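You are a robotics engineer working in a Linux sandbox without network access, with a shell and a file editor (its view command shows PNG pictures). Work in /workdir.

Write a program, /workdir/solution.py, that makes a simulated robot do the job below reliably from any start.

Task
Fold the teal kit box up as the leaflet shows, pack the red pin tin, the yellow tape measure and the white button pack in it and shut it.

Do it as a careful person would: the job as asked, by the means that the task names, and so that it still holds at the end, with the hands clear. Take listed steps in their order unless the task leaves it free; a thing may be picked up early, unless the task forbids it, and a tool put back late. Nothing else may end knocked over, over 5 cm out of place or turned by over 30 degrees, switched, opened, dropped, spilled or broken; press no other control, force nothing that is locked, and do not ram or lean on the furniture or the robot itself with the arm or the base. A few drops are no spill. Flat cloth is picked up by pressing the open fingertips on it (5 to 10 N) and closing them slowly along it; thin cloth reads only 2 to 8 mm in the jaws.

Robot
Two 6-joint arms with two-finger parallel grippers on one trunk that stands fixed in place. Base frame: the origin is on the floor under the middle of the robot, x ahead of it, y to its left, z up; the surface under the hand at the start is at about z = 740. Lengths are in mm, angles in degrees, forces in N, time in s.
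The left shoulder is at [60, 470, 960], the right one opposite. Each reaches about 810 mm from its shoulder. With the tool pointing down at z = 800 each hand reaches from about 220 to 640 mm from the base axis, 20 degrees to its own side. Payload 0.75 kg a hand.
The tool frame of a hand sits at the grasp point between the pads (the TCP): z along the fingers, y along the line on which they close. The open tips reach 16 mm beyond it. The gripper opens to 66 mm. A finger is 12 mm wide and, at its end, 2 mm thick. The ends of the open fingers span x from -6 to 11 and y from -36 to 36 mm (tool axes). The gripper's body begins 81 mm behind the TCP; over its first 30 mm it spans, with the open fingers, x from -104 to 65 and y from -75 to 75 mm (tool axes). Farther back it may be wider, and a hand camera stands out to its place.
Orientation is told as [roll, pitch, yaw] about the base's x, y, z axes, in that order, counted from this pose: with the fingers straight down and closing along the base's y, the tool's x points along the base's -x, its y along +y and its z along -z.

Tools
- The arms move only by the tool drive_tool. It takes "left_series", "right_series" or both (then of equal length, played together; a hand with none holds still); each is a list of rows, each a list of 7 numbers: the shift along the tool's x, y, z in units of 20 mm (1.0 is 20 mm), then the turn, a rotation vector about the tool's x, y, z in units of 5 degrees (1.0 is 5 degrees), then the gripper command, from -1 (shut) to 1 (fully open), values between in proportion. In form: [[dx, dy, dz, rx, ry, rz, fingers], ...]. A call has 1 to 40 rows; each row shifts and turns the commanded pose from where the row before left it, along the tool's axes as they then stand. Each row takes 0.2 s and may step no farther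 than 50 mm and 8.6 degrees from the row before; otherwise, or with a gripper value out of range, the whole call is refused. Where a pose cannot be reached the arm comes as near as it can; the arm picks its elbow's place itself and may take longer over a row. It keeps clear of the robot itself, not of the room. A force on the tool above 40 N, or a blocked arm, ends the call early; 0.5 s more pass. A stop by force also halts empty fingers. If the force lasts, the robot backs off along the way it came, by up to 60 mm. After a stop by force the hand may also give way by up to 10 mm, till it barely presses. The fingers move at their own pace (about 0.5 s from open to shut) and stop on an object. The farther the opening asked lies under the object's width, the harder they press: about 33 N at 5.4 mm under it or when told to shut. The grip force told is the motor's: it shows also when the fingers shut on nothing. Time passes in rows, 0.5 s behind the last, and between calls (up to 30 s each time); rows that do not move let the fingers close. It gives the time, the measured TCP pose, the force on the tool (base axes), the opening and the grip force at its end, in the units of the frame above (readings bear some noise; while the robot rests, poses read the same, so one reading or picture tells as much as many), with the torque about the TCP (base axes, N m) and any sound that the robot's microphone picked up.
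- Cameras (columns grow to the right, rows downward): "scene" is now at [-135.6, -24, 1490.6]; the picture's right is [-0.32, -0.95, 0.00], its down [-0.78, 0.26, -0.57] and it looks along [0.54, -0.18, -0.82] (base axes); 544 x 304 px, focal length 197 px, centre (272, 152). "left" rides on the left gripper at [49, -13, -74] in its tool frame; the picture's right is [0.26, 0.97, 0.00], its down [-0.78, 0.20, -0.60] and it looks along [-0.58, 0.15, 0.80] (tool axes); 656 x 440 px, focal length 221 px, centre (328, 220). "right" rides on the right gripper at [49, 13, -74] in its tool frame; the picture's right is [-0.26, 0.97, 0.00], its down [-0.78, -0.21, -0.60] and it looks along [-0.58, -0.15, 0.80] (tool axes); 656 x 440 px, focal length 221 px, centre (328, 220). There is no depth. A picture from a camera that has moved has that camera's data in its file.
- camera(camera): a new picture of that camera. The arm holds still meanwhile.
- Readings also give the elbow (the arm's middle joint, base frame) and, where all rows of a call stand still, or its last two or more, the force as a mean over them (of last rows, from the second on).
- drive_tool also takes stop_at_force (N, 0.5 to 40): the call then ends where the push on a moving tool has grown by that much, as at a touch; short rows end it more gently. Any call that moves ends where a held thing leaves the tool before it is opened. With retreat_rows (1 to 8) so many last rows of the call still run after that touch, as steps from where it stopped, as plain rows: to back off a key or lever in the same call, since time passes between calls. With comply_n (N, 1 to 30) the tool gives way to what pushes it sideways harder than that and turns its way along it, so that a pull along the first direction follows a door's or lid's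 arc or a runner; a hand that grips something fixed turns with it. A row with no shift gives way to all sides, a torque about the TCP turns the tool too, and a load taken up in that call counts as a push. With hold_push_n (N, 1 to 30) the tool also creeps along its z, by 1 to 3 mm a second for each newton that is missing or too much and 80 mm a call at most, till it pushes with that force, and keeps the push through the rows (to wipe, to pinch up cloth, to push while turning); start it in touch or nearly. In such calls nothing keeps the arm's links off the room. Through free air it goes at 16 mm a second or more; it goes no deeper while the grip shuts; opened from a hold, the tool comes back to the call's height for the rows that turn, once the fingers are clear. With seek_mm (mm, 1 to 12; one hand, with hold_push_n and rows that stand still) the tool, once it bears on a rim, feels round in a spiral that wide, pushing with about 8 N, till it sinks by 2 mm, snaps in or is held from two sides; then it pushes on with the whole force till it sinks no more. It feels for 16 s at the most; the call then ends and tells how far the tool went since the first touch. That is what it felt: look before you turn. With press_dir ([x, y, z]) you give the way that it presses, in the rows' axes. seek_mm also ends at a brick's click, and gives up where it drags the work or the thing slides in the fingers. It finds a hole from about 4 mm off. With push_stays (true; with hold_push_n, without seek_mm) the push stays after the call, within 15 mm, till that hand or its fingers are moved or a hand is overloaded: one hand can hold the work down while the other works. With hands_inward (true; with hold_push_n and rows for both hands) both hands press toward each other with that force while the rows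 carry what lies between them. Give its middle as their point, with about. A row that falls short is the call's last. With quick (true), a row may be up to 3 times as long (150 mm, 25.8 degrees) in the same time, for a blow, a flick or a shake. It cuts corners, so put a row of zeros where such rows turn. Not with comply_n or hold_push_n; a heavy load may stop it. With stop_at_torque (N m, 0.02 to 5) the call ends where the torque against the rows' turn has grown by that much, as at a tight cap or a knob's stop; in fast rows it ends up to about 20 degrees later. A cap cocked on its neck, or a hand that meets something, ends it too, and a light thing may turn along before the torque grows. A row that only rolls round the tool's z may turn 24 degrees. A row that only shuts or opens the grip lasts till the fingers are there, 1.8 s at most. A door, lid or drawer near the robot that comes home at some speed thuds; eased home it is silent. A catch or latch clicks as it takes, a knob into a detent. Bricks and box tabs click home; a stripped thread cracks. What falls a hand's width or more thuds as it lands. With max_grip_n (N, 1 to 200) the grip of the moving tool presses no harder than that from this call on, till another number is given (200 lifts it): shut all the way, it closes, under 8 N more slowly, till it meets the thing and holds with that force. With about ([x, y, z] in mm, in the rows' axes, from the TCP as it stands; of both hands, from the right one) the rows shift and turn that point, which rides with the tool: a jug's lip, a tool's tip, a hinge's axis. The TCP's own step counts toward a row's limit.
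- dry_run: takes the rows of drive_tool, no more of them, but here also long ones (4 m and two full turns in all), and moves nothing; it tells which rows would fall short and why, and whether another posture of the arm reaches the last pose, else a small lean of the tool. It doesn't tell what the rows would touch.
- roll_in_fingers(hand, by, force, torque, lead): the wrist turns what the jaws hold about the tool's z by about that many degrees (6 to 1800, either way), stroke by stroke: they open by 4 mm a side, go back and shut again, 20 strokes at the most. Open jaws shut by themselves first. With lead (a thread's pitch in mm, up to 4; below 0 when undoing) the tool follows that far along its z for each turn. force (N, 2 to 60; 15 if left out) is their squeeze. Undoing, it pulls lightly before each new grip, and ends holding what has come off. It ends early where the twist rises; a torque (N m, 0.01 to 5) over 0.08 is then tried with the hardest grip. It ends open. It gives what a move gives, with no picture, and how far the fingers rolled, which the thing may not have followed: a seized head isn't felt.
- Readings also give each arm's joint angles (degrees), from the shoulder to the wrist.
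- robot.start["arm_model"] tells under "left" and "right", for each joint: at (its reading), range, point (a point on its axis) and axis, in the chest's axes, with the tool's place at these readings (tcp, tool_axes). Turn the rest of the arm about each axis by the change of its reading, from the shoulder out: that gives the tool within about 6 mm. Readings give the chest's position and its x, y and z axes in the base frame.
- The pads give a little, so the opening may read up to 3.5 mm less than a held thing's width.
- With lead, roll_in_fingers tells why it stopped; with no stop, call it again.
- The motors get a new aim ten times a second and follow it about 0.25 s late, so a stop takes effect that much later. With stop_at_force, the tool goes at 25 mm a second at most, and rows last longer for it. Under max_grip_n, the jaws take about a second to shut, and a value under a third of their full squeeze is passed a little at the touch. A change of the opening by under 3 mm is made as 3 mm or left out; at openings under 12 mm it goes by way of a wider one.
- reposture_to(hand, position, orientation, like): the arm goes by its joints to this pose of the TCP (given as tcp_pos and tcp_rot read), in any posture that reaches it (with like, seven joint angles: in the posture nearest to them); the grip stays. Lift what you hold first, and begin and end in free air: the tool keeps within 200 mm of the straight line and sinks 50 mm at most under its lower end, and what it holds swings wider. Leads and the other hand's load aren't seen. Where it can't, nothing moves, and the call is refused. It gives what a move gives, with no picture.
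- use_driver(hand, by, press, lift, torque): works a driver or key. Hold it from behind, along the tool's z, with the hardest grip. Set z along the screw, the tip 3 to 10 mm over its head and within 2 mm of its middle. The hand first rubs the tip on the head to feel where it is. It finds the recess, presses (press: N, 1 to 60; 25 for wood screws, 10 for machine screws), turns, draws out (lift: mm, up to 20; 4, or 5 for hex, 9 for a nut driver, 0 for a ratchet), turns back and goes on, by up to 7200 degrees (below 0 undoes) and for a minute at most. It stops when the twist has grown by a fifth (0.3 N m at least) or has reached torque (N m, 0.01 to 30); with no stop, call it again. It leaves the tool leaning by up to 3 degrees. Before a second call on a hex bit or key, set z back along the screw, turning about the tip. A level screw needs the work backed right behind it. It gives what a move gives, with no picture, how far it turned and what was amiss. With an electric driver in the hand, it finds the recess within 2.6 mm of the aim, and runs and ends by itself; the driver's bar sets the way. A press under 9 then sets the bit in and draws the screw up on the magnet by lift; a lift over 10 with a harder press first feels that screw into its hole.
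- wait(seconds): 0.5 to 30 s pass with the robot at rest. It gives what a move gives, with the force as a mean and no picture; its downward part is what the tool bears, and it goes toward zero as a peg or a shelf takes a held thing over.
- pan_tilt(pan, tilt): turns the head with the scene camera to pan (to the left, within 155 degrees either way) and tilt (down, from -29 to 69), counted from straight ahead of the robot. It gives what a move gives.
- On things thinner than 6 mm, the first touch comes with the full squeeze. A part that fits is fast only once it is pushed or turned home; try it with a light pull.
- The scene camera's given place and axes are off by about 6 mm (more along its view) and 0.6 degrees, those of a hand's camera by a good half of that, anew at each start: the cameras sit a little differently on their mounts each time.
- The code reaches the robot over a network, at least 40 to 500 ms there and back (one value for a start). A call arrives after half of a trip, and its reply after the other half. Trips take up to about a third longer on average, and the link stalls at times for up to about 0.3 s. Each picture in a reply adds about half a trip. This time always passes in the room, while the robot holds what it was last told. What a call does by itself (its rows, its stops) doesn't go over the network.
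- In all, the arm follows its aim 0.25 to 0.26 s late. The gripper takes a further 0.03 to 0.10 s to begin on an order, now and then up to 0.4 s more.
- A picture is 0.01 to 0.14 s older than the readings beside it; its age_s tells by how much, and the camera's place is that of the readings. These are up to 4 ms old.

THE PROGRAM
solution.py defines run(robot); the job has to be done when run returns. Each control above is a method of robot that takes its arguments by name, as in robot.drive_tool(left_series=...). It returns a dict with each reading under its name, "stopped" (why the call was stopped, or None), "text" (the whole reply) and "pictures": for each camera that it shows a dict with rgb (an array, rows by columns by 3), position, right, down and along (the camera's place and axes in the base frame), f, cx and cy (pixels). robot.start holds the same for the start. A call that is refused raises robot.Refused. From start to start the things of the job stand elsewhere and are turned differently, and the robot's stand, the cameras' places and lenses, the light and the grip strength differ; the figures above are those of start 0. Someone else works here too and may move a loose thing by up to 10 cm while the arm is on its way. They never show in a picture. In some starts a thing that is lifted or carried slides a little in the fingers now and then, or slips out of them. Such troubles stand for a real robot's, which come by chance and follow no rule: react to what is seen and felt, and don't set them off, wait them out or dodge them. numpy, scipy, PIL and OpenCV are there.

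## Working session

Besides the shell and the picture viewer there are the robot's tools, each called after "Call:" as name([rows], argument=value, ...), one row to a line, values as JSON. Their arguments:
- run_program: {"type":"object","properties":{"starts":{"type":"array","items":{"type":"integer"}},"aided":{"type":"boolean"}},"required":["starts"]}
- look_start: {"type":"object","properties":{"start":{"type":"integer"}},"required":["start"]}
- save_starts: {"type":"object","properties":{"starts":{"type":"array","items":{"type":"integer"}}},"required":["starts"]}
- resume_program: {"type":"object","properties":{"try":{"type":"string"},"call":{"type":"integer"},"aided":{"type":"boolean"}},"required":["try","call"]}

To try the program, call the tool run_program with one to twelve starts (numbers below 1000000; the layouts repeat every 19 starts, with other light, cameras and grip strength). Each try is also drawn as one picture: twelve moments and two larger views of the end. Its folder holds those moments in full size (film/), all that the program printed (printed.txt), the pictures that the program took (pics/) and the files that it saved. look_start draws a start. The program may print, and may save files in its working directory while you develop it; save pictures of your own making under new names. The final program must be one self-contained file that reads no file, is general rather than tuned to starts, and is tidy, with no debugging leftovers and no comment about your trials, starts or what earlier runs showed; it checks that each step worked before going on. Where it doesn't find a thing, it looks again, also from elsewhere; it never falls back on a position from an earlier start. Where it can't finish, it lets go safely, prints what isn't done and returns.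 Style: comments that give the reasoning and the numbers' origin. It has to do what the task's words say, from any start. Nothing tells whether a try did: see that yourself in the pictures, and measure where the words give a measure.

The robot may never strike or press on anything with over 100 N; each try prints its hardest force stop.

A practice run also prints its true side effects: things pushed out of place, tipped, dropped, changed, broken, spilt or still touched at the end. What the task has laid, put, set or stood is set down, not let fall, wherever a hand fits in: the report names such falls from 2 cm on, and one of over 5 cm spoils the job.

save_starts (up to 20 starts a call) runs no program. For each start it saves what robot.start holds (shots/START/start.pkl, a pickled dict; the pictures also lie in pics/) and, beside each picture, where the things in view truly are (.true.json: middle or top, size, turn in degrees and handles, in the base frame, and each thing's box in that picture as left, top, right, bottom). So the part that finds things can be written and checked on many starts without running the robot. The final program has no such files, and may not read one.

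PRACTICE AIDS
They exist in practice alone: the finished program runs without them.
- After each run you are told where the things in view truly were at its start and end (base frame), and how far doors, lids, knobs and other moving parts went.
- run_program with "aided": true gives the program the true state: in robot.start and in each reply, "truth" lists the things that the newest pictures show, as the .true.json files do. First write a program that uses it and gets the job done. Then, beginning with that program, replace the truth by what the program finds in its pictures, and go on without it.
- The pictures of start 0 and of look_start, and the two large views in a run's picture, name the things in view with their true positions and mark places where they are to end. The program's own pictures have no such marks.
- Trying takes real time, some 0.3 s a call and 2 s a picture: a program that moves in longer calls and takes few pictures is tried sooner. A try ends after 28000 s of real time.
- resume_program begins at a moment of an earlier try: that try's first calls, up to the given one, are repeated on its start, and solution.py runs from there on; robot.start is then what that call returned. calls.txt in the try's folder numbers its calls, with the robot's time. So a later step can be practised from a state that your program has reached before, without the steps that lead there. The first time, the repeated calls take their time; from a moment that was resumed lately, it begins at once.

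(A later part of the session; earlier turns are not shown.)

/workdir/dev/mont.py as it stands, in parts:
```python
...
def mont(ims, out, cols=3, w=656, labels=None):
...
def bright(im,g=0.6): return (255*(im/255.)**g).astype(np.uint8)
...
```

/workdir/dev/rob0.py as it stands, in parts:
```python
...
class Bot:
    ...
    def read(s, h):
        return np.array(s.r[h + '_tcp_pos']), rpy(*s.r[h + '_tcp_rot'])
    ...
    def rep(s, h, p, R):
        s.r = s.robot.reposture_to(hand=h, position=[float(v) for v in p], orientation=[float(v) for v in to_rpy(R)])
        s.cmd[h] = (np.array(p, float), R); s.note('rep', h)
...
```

View /workdir/v/m.png

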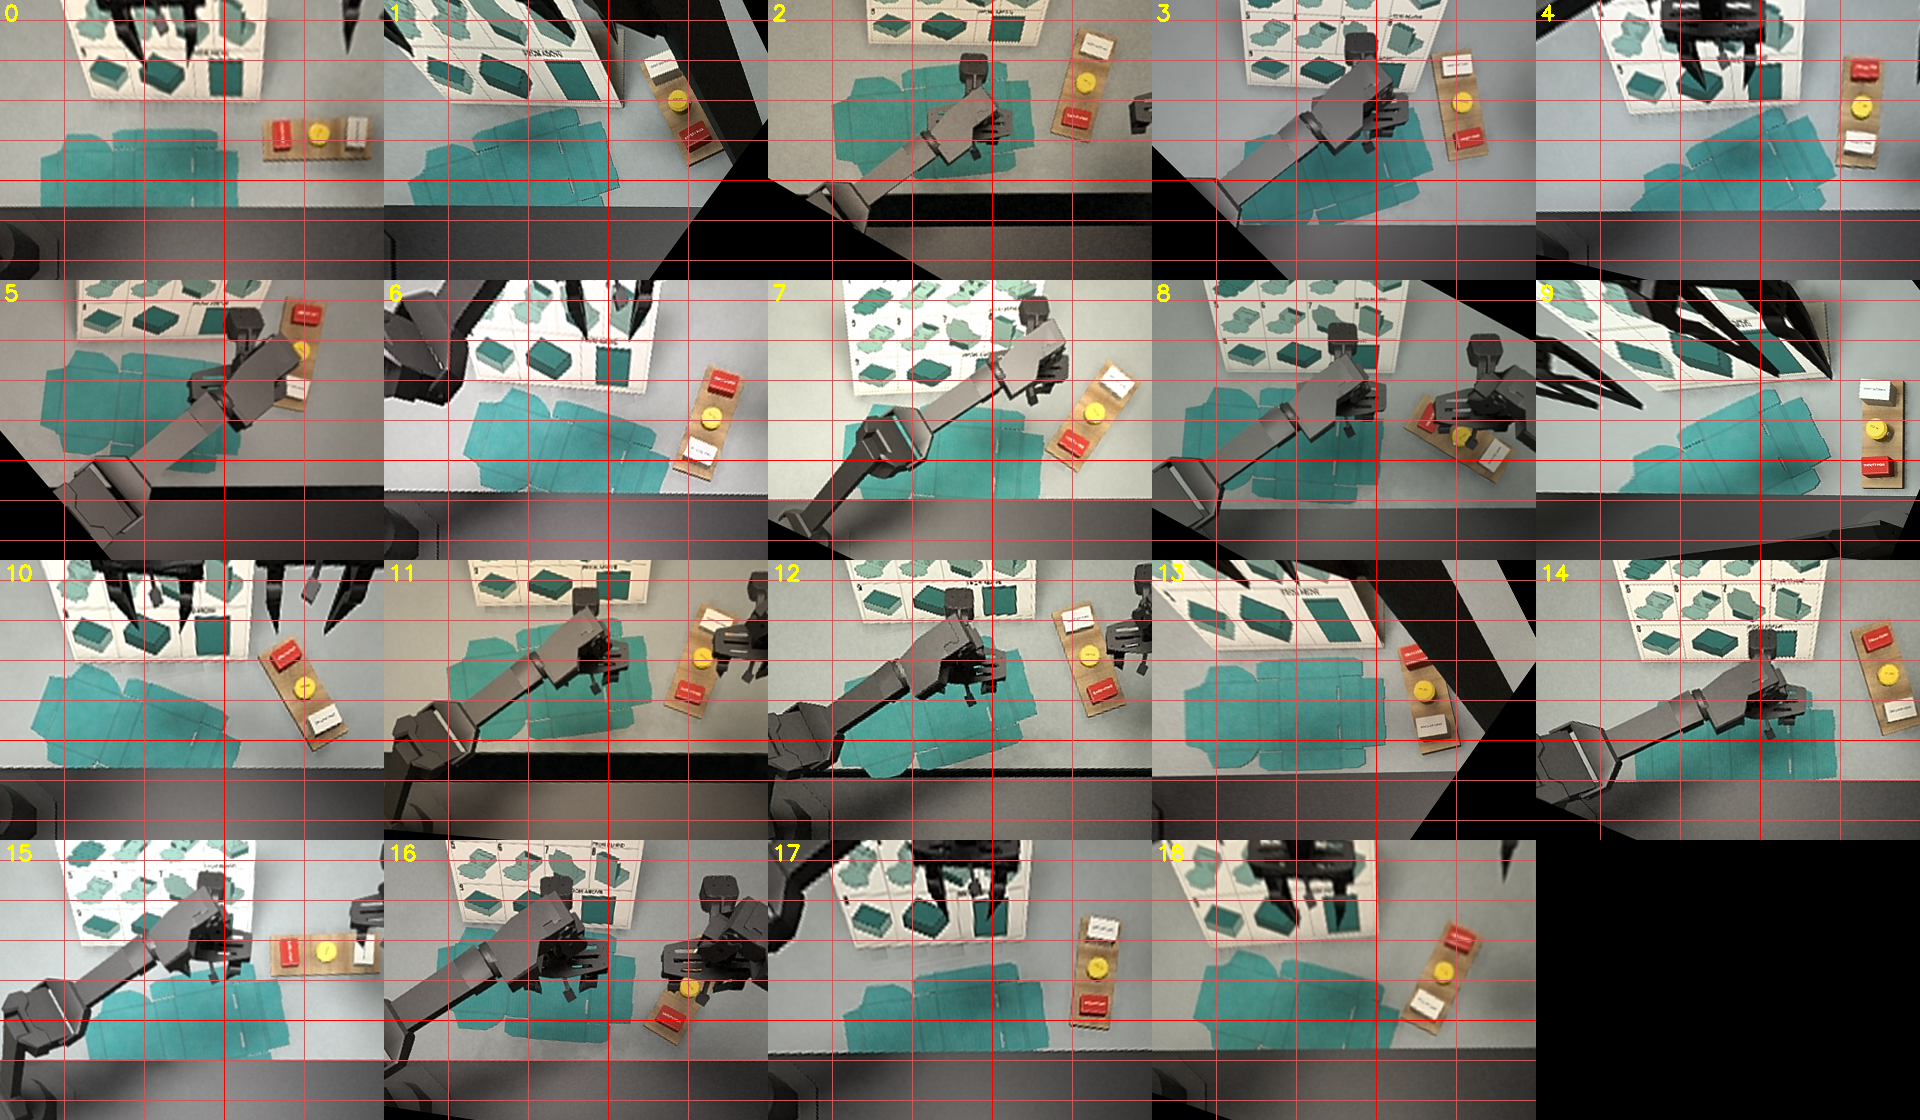

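```bash
cd /workdir/dev
cat > a_core.py <<'EOF'
import cv2
import numpy as np
from scipy.ndimage import map_coordinates
from scipy.optimize import least_squares
from scipy.spatial.transform import Rotation

X, Y, Z = np.eye(3)
HANDS = ('left', 'right')
TABLE = 740.0


class Failed(Exception):
    """A step did not work, even when tried again."""


def vec(*values):
    return np.array(values, float)


def unit(v):
    return np.asarray(v, float) / np.linalg.norm(v)


def rot(axis, degrees):
    """The matrix of a turn about a unit axis."""
    x, y, z = axis
    c, s = np.cos(np.radians(degrees)), np.sin(np.radians(degrees))
    return c * np.eye(3) + s * np.array([[0, -z, y], [z, 0, -x], [-y, x, 0]]) + (1 - c) * np.outer(axis, axis)


def turn_by(rotvec):
    return Rotation.from_rotvec(np.radians(rotvec)).as_matrix()


def turn_of(R):
    return np.degrees(Rotation.from_matrix(R).as_rotvec())


def wrap(degrees):
    return (degrees + 180.0) % 360.0 - 180.0


# ---------------------------------------------------------------------------------------------
# The arms. Link lengths and joint ranges are those of robot.start["arm_model"].
# ---------------------------------------------------------------------------------------------
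UPPER_ARM = vec(59.55, 0, 300)
FOREARM = 300.0
WRIST_TO_TCP = 199.8
JOINT_RANGE = np.array([[-175, 175], [-104, 70], [2, 178], [-175, 175], [-105, 126], [-175, 175]], float)
FLANGE = np.array([[0, 0, 1], [0, 1, 0], [-1, 0, 0]], float)
FINGERS_DOWN = np.diag([-1.0, 1.0, -1.0])
# The middle of the fingers' ends in the tool frame. All poses of the plan are poses of this point.
TIP = vec(4.3, 0, 16.3)
SIDE = {'left': 1, 'right': -1}


def shoulder(hand):
    return vec(60, 470 * SIDE[hand], 960)


def chain(hand, q):
    """The TCP's place and axes, and a point and the axis of each joint, at the joint angles q."""
    s, p = SIDE[hand], shoulder(hand)
    R = rot(Z, -s * q[0]) @ rot(Y, q[1])
    joints = [(p, -s * Z), (p, R[:, 1])]
    p, R = p + R @ UPPER_ARM, R @ rot(Y, q[2] - 90)
    joints.append((p, R[:, 1]))
    p, R = p + FOREARM * R[:, 0], R @ rot(X, -s * q[3])
    joints += [(p, -s * R[:, 0]), (p, R[:, 1])]
    R = R @ rot(Y, q[4]) @ rot(X, -s * q[5])
    joints.append((p, -s * R[:, 0]))
    return p + WRIST_TO_TCP * R[:, 0], R @ FLANGE, joints


def joint_angles(hand, p, R):
    """The joint angles, elbow up and wrist bent forward, that put the TCP at a pose; None if too far."""
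    s = SIDE[hand]
    w = p - WRIST_TO_TCP * R[:, 2] - shoulder(hand)
    a, b, d = np.linalg.norm(UPPER_ARM), FOREARM, np.linalg.norm(w)
    if not 20 < d < a + b:
        return None
    heading = np.degrees(np.arctan2(w[1], w[0]))
    rise = np.arctan2(w[2], np.hypot(w[0], w[1]))
    upper = np.degrees(rise + np.arccos((a * a + d * d - b * b) / (2 * a * d)))
    fore = np.degrees(rise - np.arccos((b * b + d * d - a * a) / (2 * b * d)))
    lift = 90 - upper - np.degrees(np.arctan2(UPPER_ARM[0], UPPER_ARM[2]))
    M = (rot(Z, heading) @ rot(Y, -fore)).T @ R @ FLANGE.T
    roll, bend, spin = np.degrees([np.arctan2(M[1, 0], -M[2, 0]), np.arccos(np.clip(M[0, 0], -1, 1)),
                                   np.arctan2(M[0, 1], M[0, 2])])
    return vec(-s * heading, lift, 90 - fore - lift, -s * roll, bend, -s * spin)


def read_pose(reply, hand):
    R = Rotation.from_euler('xyz', reply[hand + '_tcp_rot'], degrees=True).as_matrix() @ FINGERS_DOWN
    return np.array(reply[hand + '_tcp_pos'], float), R


def tool_axes(along, closing):
    """Tool axes with the fingers pointing along one direction and closing (nearly) along another."""
    z = unit(along)
    y = unit(closing - z * (z @ closing))
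    return np.column_stack([np.cross(y, z), y, z])


class Calibration:
    """What lies between an arm's readings and its true pose: the zeros of its six joints (degrees),
    a shift of its foot (mm), and the shift and turn of the camera on its mount."""
    SPREAD = np.r_[[2.5] * 6, [5.0] * 3, [3.0] * 3, [0.3] * 3]

    def __init__(self, hand, values=None):
        self.hand = hand
        self.values = np.zeros(15) if values is None else values

    def tip(self, q):
        p, R, _ = chain(self.hand, q + self.values[:6])
        return p + self.values[6:9] + R @ TIP, R

    def joints(self, p, R):
        q = joint_angles(self.hand, p - R @ TIP - self.values[6:9], R)
        return None if q is None else q - self.values[:6]

    def mount(self):
        """The camera's place and its axes (right, down, along) in the tool frame, as the task gives them."""
        s = SIDE[self.hand]
        along = unit(vec(-0.575, 0.1525 * s, 0.8038))
        right = unit(np.cross(along, Z) * -1)
        axes = np.column_stack([-right, np.cross(along, -right), along])
        return vec(49, -13 * s, -73.8) + self.values[9:12], turn_by(self.values[12:]) @ axes

    def camera(self, q):
        p, R = self.tip(q)
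        place, axes = self.mount()
        return p + R @ (place - TIP), R @ axes


# ---------------------------------------------------------------------------------------------
# The box. Its frame has u across the blank, v from the front wall toward the lid, and its origin
# on the table under the middle of the floor. The outlines are measured on the flat blank (mm).
# ---------------------------------------------------------------------------------------------
CARD = 2.9
HALF_WIDTH, HALF_DEPTH, WALL = 89.0, 76.6, 51.0
EAR_CREASE, EAR_END = 73.3, 132.5
TOP_CREASE, INNER_CREASE, INNER_END = -127.7, -134.4, -182.7
LID_CREASE, TUCK_CREASE, TUCK_END = 127.6, 271.3, 315.4
WING_CREASE, WING_END = 84.5, 127.7


class Panel:
    """A stiff piece of the blank. It turns about a crease that runs through a point, and lies on
    the outward side of it; a positive angle lifts it off the table."""

    def __init__(self, name, parent, crease, outward, outline):
        self.name, self.parent = name, parent
        self.crease, self.outward = vec(*crease, CARD / 2), vec(*outward, 0)
        self.axis = np.cross(self.outward, Z)
        outline = np.array(outline, float)
        area = np.sum(outline[:, 0] * np.roll(outline[:, 1], -1) - outline[:, 1] * np.roll(outline[:, 0], -1))
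        self.outline = outline if area > 0 else outline[::-1]


def make_panels():
    def both(half):
        return half + [(-u, v) for u, v in half[::-1]]

    panels = [
        Panel('floor', None, (0, 0), (0, 0), both([(89.8, -HALF_DEPTH), (89.8, HALF_DEPTH)])),
        Panel('front', 'floor', (0, -HALF_DEPTH), (0, -1), both([(89.8, TOP_CREASE), (89.8, -HALF_DEPTH)])),
        Panel('top', 'front', (0, TOP_CREASE), (0, -1), both([(89.8, INNER_CREASE), (89.8, TOP_CREASE)])),
        Panel('inner', 'top', (0, INNER_CREASE), (0, -1), both([(83.2, INNER_END), (86.1, INNER_CREASE)])),
        Panel('back', 'floor', (0, HALF_DEPTH), (0, 1), both([(89.8, HALF_DEPTH), (89.8, LID_CREASE)])),
        Panel('lid', 'back', (0, LID_CREASE), (0, 1), both([(85, LID_CREASE), (85, TUCK_CREASE)])),
        Panel('tuck', 'lid', (0, TUCK_CREASE), (0, 1), both([(80.3, TUCK_CREASE), (68.2, TUCK_END)]))]
    for name, s in (('far', 1), ('near', -1)):
        panels.append(Panel(name, 'floor', (s * HALF_WIDTH, 0), (s, 0), [
            (s * u, v) for u, v in [(HALF_WIDTH, -74), (140, -74), (140, 74), (HALF_WIDTH, 74)]]))
        for end, t in (('front', -1), ('back', 1)):
            panels.append(Panel(f'{name} {end} ear', name, (0, t * EAR_CREASE), (0, t), [
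                (s * u, t * v) for u, v in [(91.7, EAR_CREASE), (138.1, EAR_CREASE), (138.1, 112.7),
                                            (128.1, EAR_END), (91.7, EAR_END)]]))
        panels.append(Panel(f'{name} wing', 'lid', (s * WING_CREASE, 0), (s, 0), [
            (s * u, v) for u, v in [(WING_CREASE, 135.2), (96.8, 138.9), (108.8, 150), (118.1, 164.4),
                                    (WING_END, 181.5), (WING_END, 248.8), (WING_CREASE, 265.9)]]))
    return {panel.name: panel for panel in panels}


PANELS = make_panels()


class Box:
    """Where the box lies (x, y, yaw) and how far each crease is folded (degrees), by name."""

    def __init__(self, state):
        self.state = {**{name: 0.0 for name in PANELS if name != 'floor'}, **state}
        self.R = rot(Z, self.state['yaw'])
        self.origin = vec(self.state['x'], self.state['y'], TABLE)
        self._frames = {'floor': (self.origin, self.R)}

    def __getitem__(self, name):
        return self.state[name]

    def but(self, changes):
        return Box({**self.state, **changes})

    def frame(self, name):
        """The shift and turn that take a point of the flat blank to its place on this panel."""
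        if name not in self._frames:
            panel = PANELS[name]
            p, R = self.frame(panel.parent)
            turned = R @ rot(panel.axis, self.state[name])
            self._frames[name] = (p + (R - turned) @ panel.crease, turned)
        return self._frames[name]

    def at(self, u, v, height=0.0, panel='floor'):
        p, R = self.frame(panel)
        return p + R @ vec(u, v, height)

    def local(self, point):
        return (point - self.origin) @ self.R
EOF
python3 -c "
from a_core import *
np.set_printoptions(suppress=True,precision=3)
for h in HANDS:
    q=np.array([44.5,7.3,96.5,-19.3,60,51.6]); print(joint_angles(h,*chain(h,q)[:2]), chain(h,q)[0]); print(Calibration(h).mount()[1].T)
b=Box(dict(x=0,y=0,yaw=0,front=90,top=90,inner=90,back=90,lid=90,tuck=90,far=90)); print(b.at(0,-182.7,1.45,'inner'),b.at(0,315,1.45,'tuck'),b.at(140,0,1.45,'far'))
"
```

```text
[ 44.5   7.3  96.5 -19.3  60.   51.6] [418.614 197.772 996.018]
[[ 0.256  0.967  0.   ]
 [-0.777  0.206 -0.595]
 [-0.575  0.153  0.804]]
[ 44.5   7.3  96.5 -19.3  60.   51.6] [ 418.614 -197.772  996.018]
[[-0.256  0.967  0.   ]
 [-0.777 -0.206 -0.595]
 [-0.575 -0.153  0.804]]
[  0.   -69.9  744.25] [  0.   -67.1  748.75] [ 89.     0.   792.45]
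```

```bash
cd /workdir/dev; cat > b_vision.py <<'EOF'


# ---------------------------------------------------------------------------------------------
# Seeing. The box is found by fitting the edges of its model to the pictures.
# ---------------------------------------------------------------------------------------------
class View:
    """One picture, with the joint readings of the hand that took it (None for the scene camera)."""

    def __init__(self, name, picture, q=None, opening=None):
        self.name, self.q, self.opening = name, q, opening
        self.f, self.centre = picture['f'], vec(picture['cx'], picture['cy']) - 0.5
        self.given = (np.array(picture['position'], float),
                      np.array([picture['right'], picture['down'], picture['along']], float).T)
        self.rgb = np.asarray(picture['rgb'], np.float32)
        self.height, self.width = self.rgb.shape[:2]
        smooth = cv2.GaussianBlur(self.rgb, (0, 0), 1.0)
        # Teal lacks red. The ratio tells card from table in any light; the difference places an edge.
        self.excess = self.rgb[..., 1:].mean(2) - self.rgb[..., 0]
        self.bright = self.rgb.max(2)
        self.teal = (smooth[..., 1:].mean(2) + 12) / (smooth[..., 0] + 12) > 1.32
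        self.dark = (smooth.max(2) < 72) & ~self.teal

    def project(self, camera, points):
        local = (points - camera[0]) @ camera[1]
        return self.f * local[..., :2] / np.maximum(local[..., 2:], 1.0) + self.centre

    def depth(self, camera, points):
        return (points - camera[0]) @ camera[1][:, 2]

    def on_plane(self, camera, pixels, z):
        rays = np.concatenate([(pixels - self.centre) / self.f, np.ones_like(pixels[..., :1])], -1) @ camera[1].T
        return camera[0] + rays * (z - camera[0][2]) / np.minimum(rays[..., 2:], -1e-3)

    def sample(self, image, pixels, outside=0.0):
        return map_coordinates(np.asarray(image, np.float32), [pixels[..., 1], pixels[..., 0]], order=1, cval=outside)

    def from_above(self, camera, image, z):
        """The image as a map of the plane at height z, on the cells of GRID; 0 where it isn't seen."""
        points = np.dstack([GRID, np.full(GRID.shape[:2], z)])
        return self.sample(image, self.project(camera, points)) * (self.depth(camera, points) > 20)

    def normals(self, camera, points, along, outward):
        """Where points of an edge show, and the picture's direction across the edge to its outer side."""
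        at = self.project(camera, points)
        tangent = self.project(camera, points + along) - at
        normal = tangent[:, ::-1] * [1, -1] / np.maximum(np.linalg.norm(tangent, axis=1, keepdims=True), 1e-6)
        side = np.sum((self.project(camera, points + outward) - at) * normal, axis=1, keepdims=True)
        return at, normal * np.where(side < 0, -1, 1)

    def steps(self, image, at, normal, reach, allowed):
        """Looks across an edge, within reach pixels, for the steepest fall of the image that
        allowed(pixels inside, pixels outside) admits. Gives its size and its place."""
        offsets = np.arange(-reach - 1.5, reach + 1.6, 0.5)
        line = at[:, None] + normal[:, None] * offsets[:, None]
        step = normal[:, None]
        fall = np.nan_to_num(self.sample(image, line - step, np.nan) - self.sample(image, line + step, np.nan))
        score = fall * allowed(line - 2.5 * step, line + 2.5 * step) * (1 - 0.4 * (offsets / (reach + 1.5)) ** 2)
        best = score[:, 3:-3].argmax(1)[:, None] + 3
        near = best + np.arange(-3, 4)
        weight = np.take_along_axis(fall, near, 1)
        weight = np.maximum(weight - 0.4 * weight[:, 3:4], 0) + 1e-9
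        shift = (weight * offsets[near]).sum(1) / weight.sum(1)
        return np.take_along_axis(score, best, 1)[:, 0], at + normal * shift[:, None]


CELL = 4.0
GRID = np.dstack(np.meshgrid(np.arange(-60, 900, CELL), np.arange(-640, 720, CELL), indexing='ij'))


def edge_samples(panel, spacing=4.0):
    """Points along a panel's outline, with the outward direction there, in the blank's frame."""
    points, outward = [], []
    for a, b in zip(panel.outline, np.roll(panel.outline, -1, 0)):
        length = np.linalg.norm(b - a)
        count = max(1, int((length - 4) / spacing))
        points += [[*(a + (b - a) * t), CARD / 2] for t in (2 + (np.arange(count) + 0.5) * (length - 4) / count) / length]
        outward += [[(b - a)[1] / length, (a - b)[0] / length, 0]] * count
    return np.array(points), np.array(outward)


EDGES = {name: edge_samples(panel) for name, panel in PANELS.items()}


def first_hit(box, origin, targets):
    """How far along the ray to each target (as a share of its length) the first panel is met."""
    nearest = np.full(len(targets), np.inf)
    for name, panel in PANELS.items():
        p, R = box.frame(name)
        start, rays = (origin - p) @ R, (targets - origin) @ R
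        sides = np.roll(panel.outline, -1, 0) - panel.outline
        inward = sides[:, ::-1] * [-1, 1]
        for height in (0, CARD):
            share = (height - start[2]) / np.where(np.abs(rays[:, 2]) < 1e-9, 1e-9, rays[:, 2])
            met = start[:2] + rays[:, :2] * share[:, None]
            inside = np.all(met @ inward.T >= np.sum(panel.outline * inward, axis=1), axis=1) & (share > 0)
            nearest = np.where(inside, np.minimum(nearest, share), nearest)
    return nearest


class Outline:
    """The edge points of a box's model that a camera should see, and where they should show."""

    def __init__(self, view, camera, box):
        names, flat, points, along, outward = [], [], [], [], []
        for name, (samples, out) in EDGES.items():
            p, R = box.frame(name)
            eye = (camera[0] - p) @ R - samples
            # Where the cut rim faces the camera the outline is the far face's edge, else the near one's.
            shown = samples + Z * (CARD / 2 * np.sign(eye[:, 2:]) * -np.sign(np.sum(eye * out, 1, keepdims=True)))
            names += [name] * len(samples)
            flat.append(shown)
            points.append(p + shown @ R.T)
            along.append(np.cross(Z, out) @ R.T)
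            outward.append((out + (shown - samples)) @ R.T)
        names, flat, points, along, outward = np.array(names), *map(np.vstack, (flat, points, along, outward))
        at, normal = view.normals(camera, points, along, outward)
        depth = view.depth(camera, points)
        keep = (depth > 25) & np.all((at > 3) & (at < [view.width - 4, view.height - 4]), axis=1)
        # A ray just outside the edge shows what lies behind it: nothing of the box, or a farther panel.
        beside = np.c_[(at + 2.5 * normal - view.centre) / view.f, np.ones(len(at))] * depth[:, None]
        behind = np.full(len(at), -np.inf)
        behind[keep] = (first_hit(box, camera[0], camera[0] + beside[keep] @ camera[1].T) - 1) * depth[keep]
        keep &= behind > 10
        self.names, self.flat, self.at, self.normal = names[keep], flat[keep], at[keep], normal[keep]
        self.against_room = np.isinf(behind[keep])


class Matches:
    """Edge points of the box's model, paired with the places where a picture shows them."""

    def __init__(self, view, camera, box, reach):
        outline = Outline(view, camera, box)

        def card_to_room(inside, outside):
            # A dark neighbour may be a finger in front of the card, so such edges are left out.
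            return view.sample(view.teal, inside) * (1 - view.sample(view.teal | view.dark, outside, 1))

        size, found = view.steps(view.excess, outline.at, outline.normal, reach, card_to_room)
        keep = (size > 10) & outline.against_room
        self.view, self.found, self.normal = view, found[keep], outline.normal[keep]
        self.names, self.flat = outline.names[keep], outline.flat[keep]
        self.groups = [(name, self.names == name) for name in set(self.names)]

    def misses(self, camera, box):
        points = np.zeros_like(self.flat)
        for name, rows in self.groups:
            p, R = box.frame(name)
            points[rows] = p + self.flat[rows] @ R.T
        return np.sum((self.view.project(camera, points) - self.found) * self.normal, axis=1)


def robust_fit(misses, spread, start, scale):
    """Least squares in which the pixel misses count less beyond scale, while each unknown is drawn
    to zero as its spread says. Gives the unknowns and their standard errors."""
    x = start.copy()
    for _ in range(4):
        miss = misses(x)
        slopes = np.column_stack([(misses(x + 0.01 * step) - miss) / 0.01 for step in np.eye(len(x))])
        # Neighbouring edge points err together, so each counts as if it were good to 1.5 px only.
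        weight = 1 / (1 + (miss / scale) ** 2) / max(1.5, scale) ** 2
        normal = (slopes.T * weight) @ slopes + np.diag(spread ** -2.0)
        step = np.linalg.solve(normal, (slopes.T * weight) @ miss + x / spread ** 2)
        x -= step
        if np.abs(step).max() < 0.02:
            break
    return x, np.sqrt(np.diag(np.linalg.inv(normal)))


def moved(camera, x):
    return camera[0] + x[:3], turn_by(x[3:6]) @ camera[1]


def search_blank(maps, yaws):
    """Slides the flat blank over a map that is positive on card and negative on bare table."""
    size, best = 181, (-np.inf, None)
    for yaw in yaws:
        box = Box(dict(x=0, y=0, yaw=yaw))
        shape = np.zeros((size, size), np.float32)
        for panel in PANELS.values():
            corners = np.array([box.at(u, v)[1::-1] for u, v in panel.outline]) / CELL + size // 2
            cv2.fillPoly(shape, [np.round(corners).astype(np.int32)], 1)
        shape -= (cv2.dilate(shape, np.ones((9, 9))) - shape) * 1.5
        score = cv2.filter2D(maps.astype(np.float32), -1, shape, borderType=cv2.BORDER_CONSTANT)
        cell = np.unravel_index(score.argmax(), score.shape)
        if score[cell] > best[0]:
            best = (score[cell], Box(dict(x=GRID[cell][0], y=GRID[cell][1], yaw=yaw)))
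    return best


def card_map(view, camera):
    return view.from_above(camera, view.teal * 1.0 - (~view.teal & ~view.dark), TABLE + CARD)


def finger_edges(opening):
    """Points on the outlines of both fingers near their ends (tool frame, measured on the gripper)."""
    lines = [((9.0, 0.1, 16.5), (-0.4, 0.0, 16.5), 0.2, 0.8, 6), ((-0.4, 0.0, 16.5), (-19.0, 5.1, -35), 0.04, 0.9, 16),
             ((9.0, 2.26, 17.2), (14.57, 13.72, -10), 0.06, 0.9, 14)]
    points, along, outward = [], [], []
    for s in (1, -1):
        for a, b, first, last, count in lines:
            a, b = [(vec(*end) + Y * opening / 2) * [1, s, 1] for end in (a, b)]
            on = a + (b - a) * np.linspace(first, last, count)[:, None]
            points.append(on)
            along.append(np.tile(unit(b - a), (count, 1)))
            outward.append((on - vec(0, s * (opening / 2 + 3), 0)) / 20)
    return map(np.vstack, (points, along, outward))


def find_mount(views):
    """How a hand's camera sits on its mount, from where the open fingers show in its pictures."""
    hand = views[0].name
    points, along, outward = finger_edges(views[0].opening)

    def mount(shift):
        return Calibration(hand, np.r_[np.zeros(9), shift, np.zeros(3)]).mount()

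    # The fingers stand still in the picture while the room moves, so the brightest of all views is clean.
    light = np.log(np.max([view.bright for view in views], axis=0) + 30)
    view = views[0]
    _, normal = view.normals(mount(np.zeros(3)), points, along, outward)
    span = np.arange(-8, 8.1, 1.0)
    shifts = np.stack(np.meshgrid(span, span, span), -1).reshape(-1, 1, 3)
    at = view.project(mount(np.zeros(3)), points - shifts)
    contrast = np.clip(view.sample(light, at + 2 * normal) - view.sample(light, at - 2 * normal), 0, 0.6)
    shift = shifts[contrast.sum(1).argmax(), 0]
    for reach in (3, 2):
        size, found = view.steps(-np.exp(light), view.project(mount(shift), points), normal, reach, lambda *_: 1)
        good = size > 15
        shift, _ = robust_fit(lambda x: 4 * np.sum(((view.project(mount(x), points) - found) * normal)[good], 1),
                              np.full(3, 3.0), shift, 2.0)
    return shift


def place_camera(view, camera, box):
    """Where a camera truly is, as the flat blank shows it, starting from a rough place."""
    _, seen = search_blank(card_map(view, camera), box['yaw'] + np.arange(-10, 10.1, 2.5))
    turn = box.R @ seen.R.T
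    start = np.r_[box.origin + turn @ (camera[0] - seen.origin) - camera[0], turn_of(turn)]
    best = None
    for x in (start, np.zeros(6)):
        for reach in (16, 12, 8, 5, 3, 2):
            matches = Matches(view, moved(camera, x), box, reach)
            x, _ = robust_fit(lambda x: matches.misses(moved(camera, x), box), np.r_[[12.0] * 3, [3.5] * 3], x, reach / 3)
        count = np.sum(np.abs(matches.misses(moved(camera, x), box)) < 0.7)
        if best is None or count > best[0]:
            best = (count, matches)
    return best


def calibrate(views, box):
    """Finds both arms' calibrations and the flat blank's place from pictures of the blank."""
    mounts = {hand: find_mount([view for view in views if view.name == hand]) for hand in HANDS}
    base = {hand: np.r_[np.zeros(9), mounts[hand], np.zeros(3)] for hand in HANDS}
    spread = Calibration.SPREAD.copy()
    spread[9:12] = 0.35

    def unpack(x):
        cals = {hand: Calibration(hand, base[hand] + x[15 * i:15 * i + 15]) for i, hand in enumerate(HANDS)}
        cameras = [cals[view.name].camera(view.q) if view.name in cals else moved(view.given, x[30:36])
                   for view in views]
        return cals, cameras, box.but({key: box[key] + d for key, d in zip(('x', 'y', 'yaw'), x[36:])})

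    def misses(x):
        _, cameras, placed = unpack(x)
        return np.concatenate([m.misses(camera, placed) for m, camera in zip(matches, cameras)])

    spread = np.r_[spread, spread, [5.0] * 3, [0.5] * 3, 30, 30, 10]
    x = np.zeros(39)
    matches = [place_camera(view, camera, box)[1] for view, camera in zip(views, unpack(x)[1])]
    for scale in (20, 8, 3):
        x, _ = robust_fit(misses, spread, x, scale)
    for reach in (5, 3, 2):
        _, cameras, placed = unpack(x)
        matches = [Matches(view, camera, placed, reach) for view, camera in zip(views, cameras)]
        x, _ = robust_fit(misses, spread, x, reach / 3)
    cals, cameras, placed = unpack(x)
    return cals, x[30:36], placed, [m.misses(camera, placed) for m, camera in zip(matches, cameras)]
EOF
cat > util.py <<'EOF'
import pickle, glob, sys, time
import numpy as np
exec(open('/workdir/dev/a_core.py').read()); exec(open('/workdir/dev/b_vision.py').read())
from mont import mont, bright
np.set_printoptions(suppress=True,precision=1,linewidth=200)
def load(run,name='log.pkl'): return pickle.load(open(glob.glob(f'/workdir/runs/{run}*/{name}')[0],'rb'))
def mkview(name,pic,r):
    if name=='scene': return View(name,pic)
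    return View(name,pic,joint_angles(name,*read_pose(r,name)),r[name+'_opening'])
def draw(view,camera,box,s=1.5,m=None):
    im=cv2.resize(bright(view.rgb[...,::-1].astype('u1'),.75),None,fx=s,fy=s,interpolation=cv2.INTER_CUBIC)
    o=Outline(view,camera,box)
    for a,r in zip(o.at,o.against_room): cv2.circle(im,tuple(np.round((a+.5)*s-.5).astype(int)),1,(0,0,255) if r else (0,255,255),-1)
    return im if view.name=='scene' else cv2.rotate(im,cv2.ROTATE_180)
TP=np.load('/workdir/dev/trueposes.npy')
EOF
cat > test1.py <<'EOF'
from util import *
for i in range(19):
    d=pickle.load(open(f'../shots/{i}/start.pkl','rb')); t=time.time()
    V=[mkview(n,p,d) for n,p in d['pictures'].items()]
    sc=[v for v in V if v.name=='scene'][0]
    s,b=search_blank(sum(card_map(v,v.given)*(1 if v.name=='scene' else .3) for v in V),np.arange(-60,61,3))
    print(i,int(s),vec(b['x'],b['y'],b['yaw'])-TP[i],*[find_mount([v]) for v in V if v.name!='scene'],round(time.time()-t,1))
L=[l for l in load('004') if l[0]=='pic'][:17]
V=[mkview(l[1],l[2],l[3]) for l in L]; t=time.time()
cals,sx,b,res=calibrate(V,Box(dict(x=348,y=50,yaw=20))); print(time.time()-t)
print(cals['left'].values,cals['right'].values,sx,b['x'],b['y'],b['yaw']); print([(len(r),np.median(abs(r)).round(2).item()) for r in res])
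EOF
python3 test1.py
```

```text
0 7736 [14.1 -5.  -3.2] [-4.2 -2.1  3.2] [-0.7  0.5  2.1] 0.4
1 8933 [10.   6.6 -1.1] [-2.   0.5  0.4] [-1.5  4.1  3.9] 0.4
2 7875 [-9.  -3.1  0.8] [-1.   1.7 -2.7] [ 0.4 -2.5  3.3] 0.4
3 6892 [ 5.3 -1.1  0.2] [-3.6 -2.  -0.7] [ 1.6 -0.  -0.3] 0.4
4 8353 [ 7.5  0.9 -1.6] [ 2.8 -2.7 -2.5] [ 2.8 -3.9 -4.2] 0.4
5 7887 [ 9.2 -8.2 -1.8] [ 4.3 -3.6 -1. ] [ 1.3  2.8 -0.5] 0.4
6 8904 [-7.1  1.7 -0.7] [ 1.9 -0.4 -2. ] [-0.7 -1.7  0.7] 0.4
7 5811 [ -1.3 -25.5   1.7] [ 1.5  5.3 -4.5] [1.3 4.3 6.2] 0.4
8 8065 [-8.8 -1.8 -1. ] [-2.1 -3.2 -1.4] [ 6.2 -1.8 -3.2] 0.4
9 9441 [-0.  -2.  -3.2] [-0.6 -4.7 -2.3] [ 1.2  4.3 -1.3] 0.4
10 9607 [ 7.2 -8.8 -0.7] [-2.9  0.2  1.4] [-0.3  2.5  2.3] 0.4
11 7730 [-1.8 -4.  -1.8] [ 3.3  2.5 -3.7] [-3.3  1.4  4.5] 0.4
12 8248 [ -9.2 -13.7   7.1] [-4.2  0.3  3.1] [ 0.7 -1.3  1.2] 0.4
13 12499 [-6.  -0.8  1.9] [ 3.9  3.5 -4.9] [-3.6 -1.5  4.8] 0.4
14 5991 [ 8.3 -1.7  0. ] [-1.  -2.3  0.8] [-5.7  2.   2.3] 0.4
15 8763 [ 18.6 -22.6  -5.3] [0.6 0.2 2.9] [ 5.4 -1.3 -4.9] 0.4
16 7983 [-0.9 -5.1 -1.8] [2.  0.1 2.7] [-1.   3.2 -2. ] 0.4
17 7873 [-1.1  9.7  1.2] [ 1.4 -0.1 -2.1] [-0.7 -1.1  5.5] 0.4
18 8753 [1.9 4.2 0.2] [ 0.5 -1.3 -0.9] [-4.7  1.   3. ] 0.4
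5.769942045211792
[-1.6 -0.2  0.6  3.6 -0.4  0.2  4.5 -1.9  1.5  1.5 -0.1 -0.7 -0.1 -0.4  0.1] [ 1.1  0.7  0.1 -3.9 -3.5 -0.6 -1.9  0.8  4.8 -4.  -2.1 -0.6 -0.1 -0.2  0. ] [-2.6  1.  10.5  0.  -0.   0.3] 348.4604774269762 53.70699337713577 17.99253210824245
[(117, 0.28), (186, 0.19), (179, 0.23), (163, 0.25), (224, 0.25), (58, 0.21), (82, 0.31), (158, 0.15), (151, 0.2), (249, 0.22), (74, 0.42), (119, 0.2), (111, 0.26), (63, 0.98), (185, 0.11), (169, 0.12), (252, 0.13)]
```

```bash
cd /workdir/dev; cat > trk2.py <<'EOF'
from util import *
np.set_printoptions(suppress=True,precision=2,linewidth=200,floatmode='fixed',sign=' ')
h='left'; L=load('006'); D=[]
for i,l in enumerate(L):
    if l[0]!='go' or l[1]!=h or not(9<=i<=31 or 34<=i<=49): continue
    qm=joint_angles(h,*read_pose(l[4],h)); qc=joint_angles(h,l[2],l[3])
    p,R,fr=chain(h,qm); J=np.array([np.r_[np.cross(a,(p-o)/1000),a] for o,a in fr])
    w=np.r_[l[4][h+'_contact_force'],l[4][h+'_wrist_torque']]
    if i<22 or i>33: print(i+1,qm-qc,J@w,w[3:])
EOF
python3 trk2.py
```

```text
10 [ 0.33  0.11  1.23 -0.19 -0.19  0.52] [-0.03  0.37  2.19  0.07  1.47  0.10] [-0.01 -0.01  0.10]
11 [-0.36  2.05  0.06 -0.17 -0.06 -0.29] [-0.02  0.28 -2.40 -0.06 -1.82 -0.06] [ 0.03  0.02 -0.06]
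12 [-0.29  1.79  0.02 -0.10  0.16 -0.26] [ 0.03  0.04 -2.08 -0.07 -1.42 -0.08] [ 0.06  0.03 -0.08]
13 [ 0.40  0.39  1.09 -0.12 -0.32  0.56] [ 0.44  0.43  2.16  0.28  1.33  0.11] [-0.07 -0.02  0.11]
14 [ 0.50  1.73  0.29 -0.17 -0.09  0.68] [ 0.01  0.20 -2.03  0.10 -1.43  0.10] [ 0.05  0.05  0.10]
15 [-0.32  0.32  0.99 -0.14 -0.15 -0.15] [-0.34  0.46  2.19 -0.13  1.37 -0.06] [-0.05  0.03 -0.06]
16 [-0.23  0.31  1.14 -0.19 -0.24 -0.05] [ 0.26  0.54  2.06  0.05  1.30 -0.08] [-0.06 -0.01 -0.08]
17 [ 0.51  2.06 -0.15 -0.13  0.15  0.66] [-0.16  0.28 -2.08  0.00 -1.58  0.05] [ 0.02  0.04  0.05]
18 [ 0.49  1.81  0.94 -0.19 -0.12  0.55] [ 0.37  1.66  0.85  0.28 -0.11  0.12] [-0.06  0.00  0.12]
19 [ 0.45  0.39  0.24 -0.16 -0.01  0.53] [-0.16 -1.12 -0.89 -0.00 -0.15  0.06] [ 0.05  0.04  0.06]
20 [ 0.43  0.46 -0.09 -0.17  0.26  0.52] [ 0.20 -1.29 -1.13  0.16 -0.27  0.08] [ 0.06  0.06  0.08]
21 [ 0.39  1.96  0.80 -0.20 -0.12  0.56] [ 0.42  1.97  0.94  0.22 -0.13  0.06] [-0.04 -0.01  0.06]
22 [ 0.50  1.81  0.43 -0.14  0.04  0.66] [ 0.01  0.27 -1.51  0.04 -1.14  0.04] [ 0.06  0.05  0.04]
35 [-0.20  0.38 -0.34  0.04  0.72  0.08] [ 0.14 -1.20 -0.82 -0.01 -0.12 -0.04] [ 0.05  0.00 -0.04]
37 [-0.18  0.59 -0.34  0.04  0.51  0.10] [ 0.01 -1.11 -0.47 -0.03  0.12  0.00] [ 0.10  0.01  0.00]
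39 [-0.18  0.60 -0.28  0.04  0.44  0.09] [-0.10 -0.48 -0.16 -0.08  0.09 -0.02] [ 0.06  0.00 -0.02]
40 [-0.20  0.59 -0.30  0.03  0.70  0.08] [-0.09 -1.16  0.56 -0.09  0.87 -0.01] [ 0.15  0.02 -0.01]
42 [-0.23  0.12 -0.31  0.15  1.13 -0.02] [ 0.28 -4.40 -1.61  0.01  0.54 -0.02] [ 0.22  0.05 -0.02]
43 [-0.22 -0.42 -0.19  0.15  1.33 -0.02] [-0.41 -7.91 -2.87 -0.17  0.96  0.07] [ 0.37  0.10  0.07]
45 [-0.19 -0.95 -0.15  0.17  1.37  0.01] [-0.08 -8.44 -2.44 -0.11  1.43  0.04] [ 0.40  0.08  0.04]
46 [-0.17 -1.40 -0.21  0.17  1.89  0.02] [ -0.32 -10.03  -1.83  -0.25   2.46   0.03] [ 0.52  0.08  0.03]
48 [-0.16 -1.87 -0.25  0.12  2.08  0.06] [ -0.25 -10.91  -0.88  -0.20   3.47   0.01] [ 0.59  0.21  0.01]
49 [-0.17 -2.33 -0.24  0.18  2.17  0.01] [  0.13 -12.40  -1.82  -0.04   3.36   0.07] [ 0.69  0.23  0.07]
```

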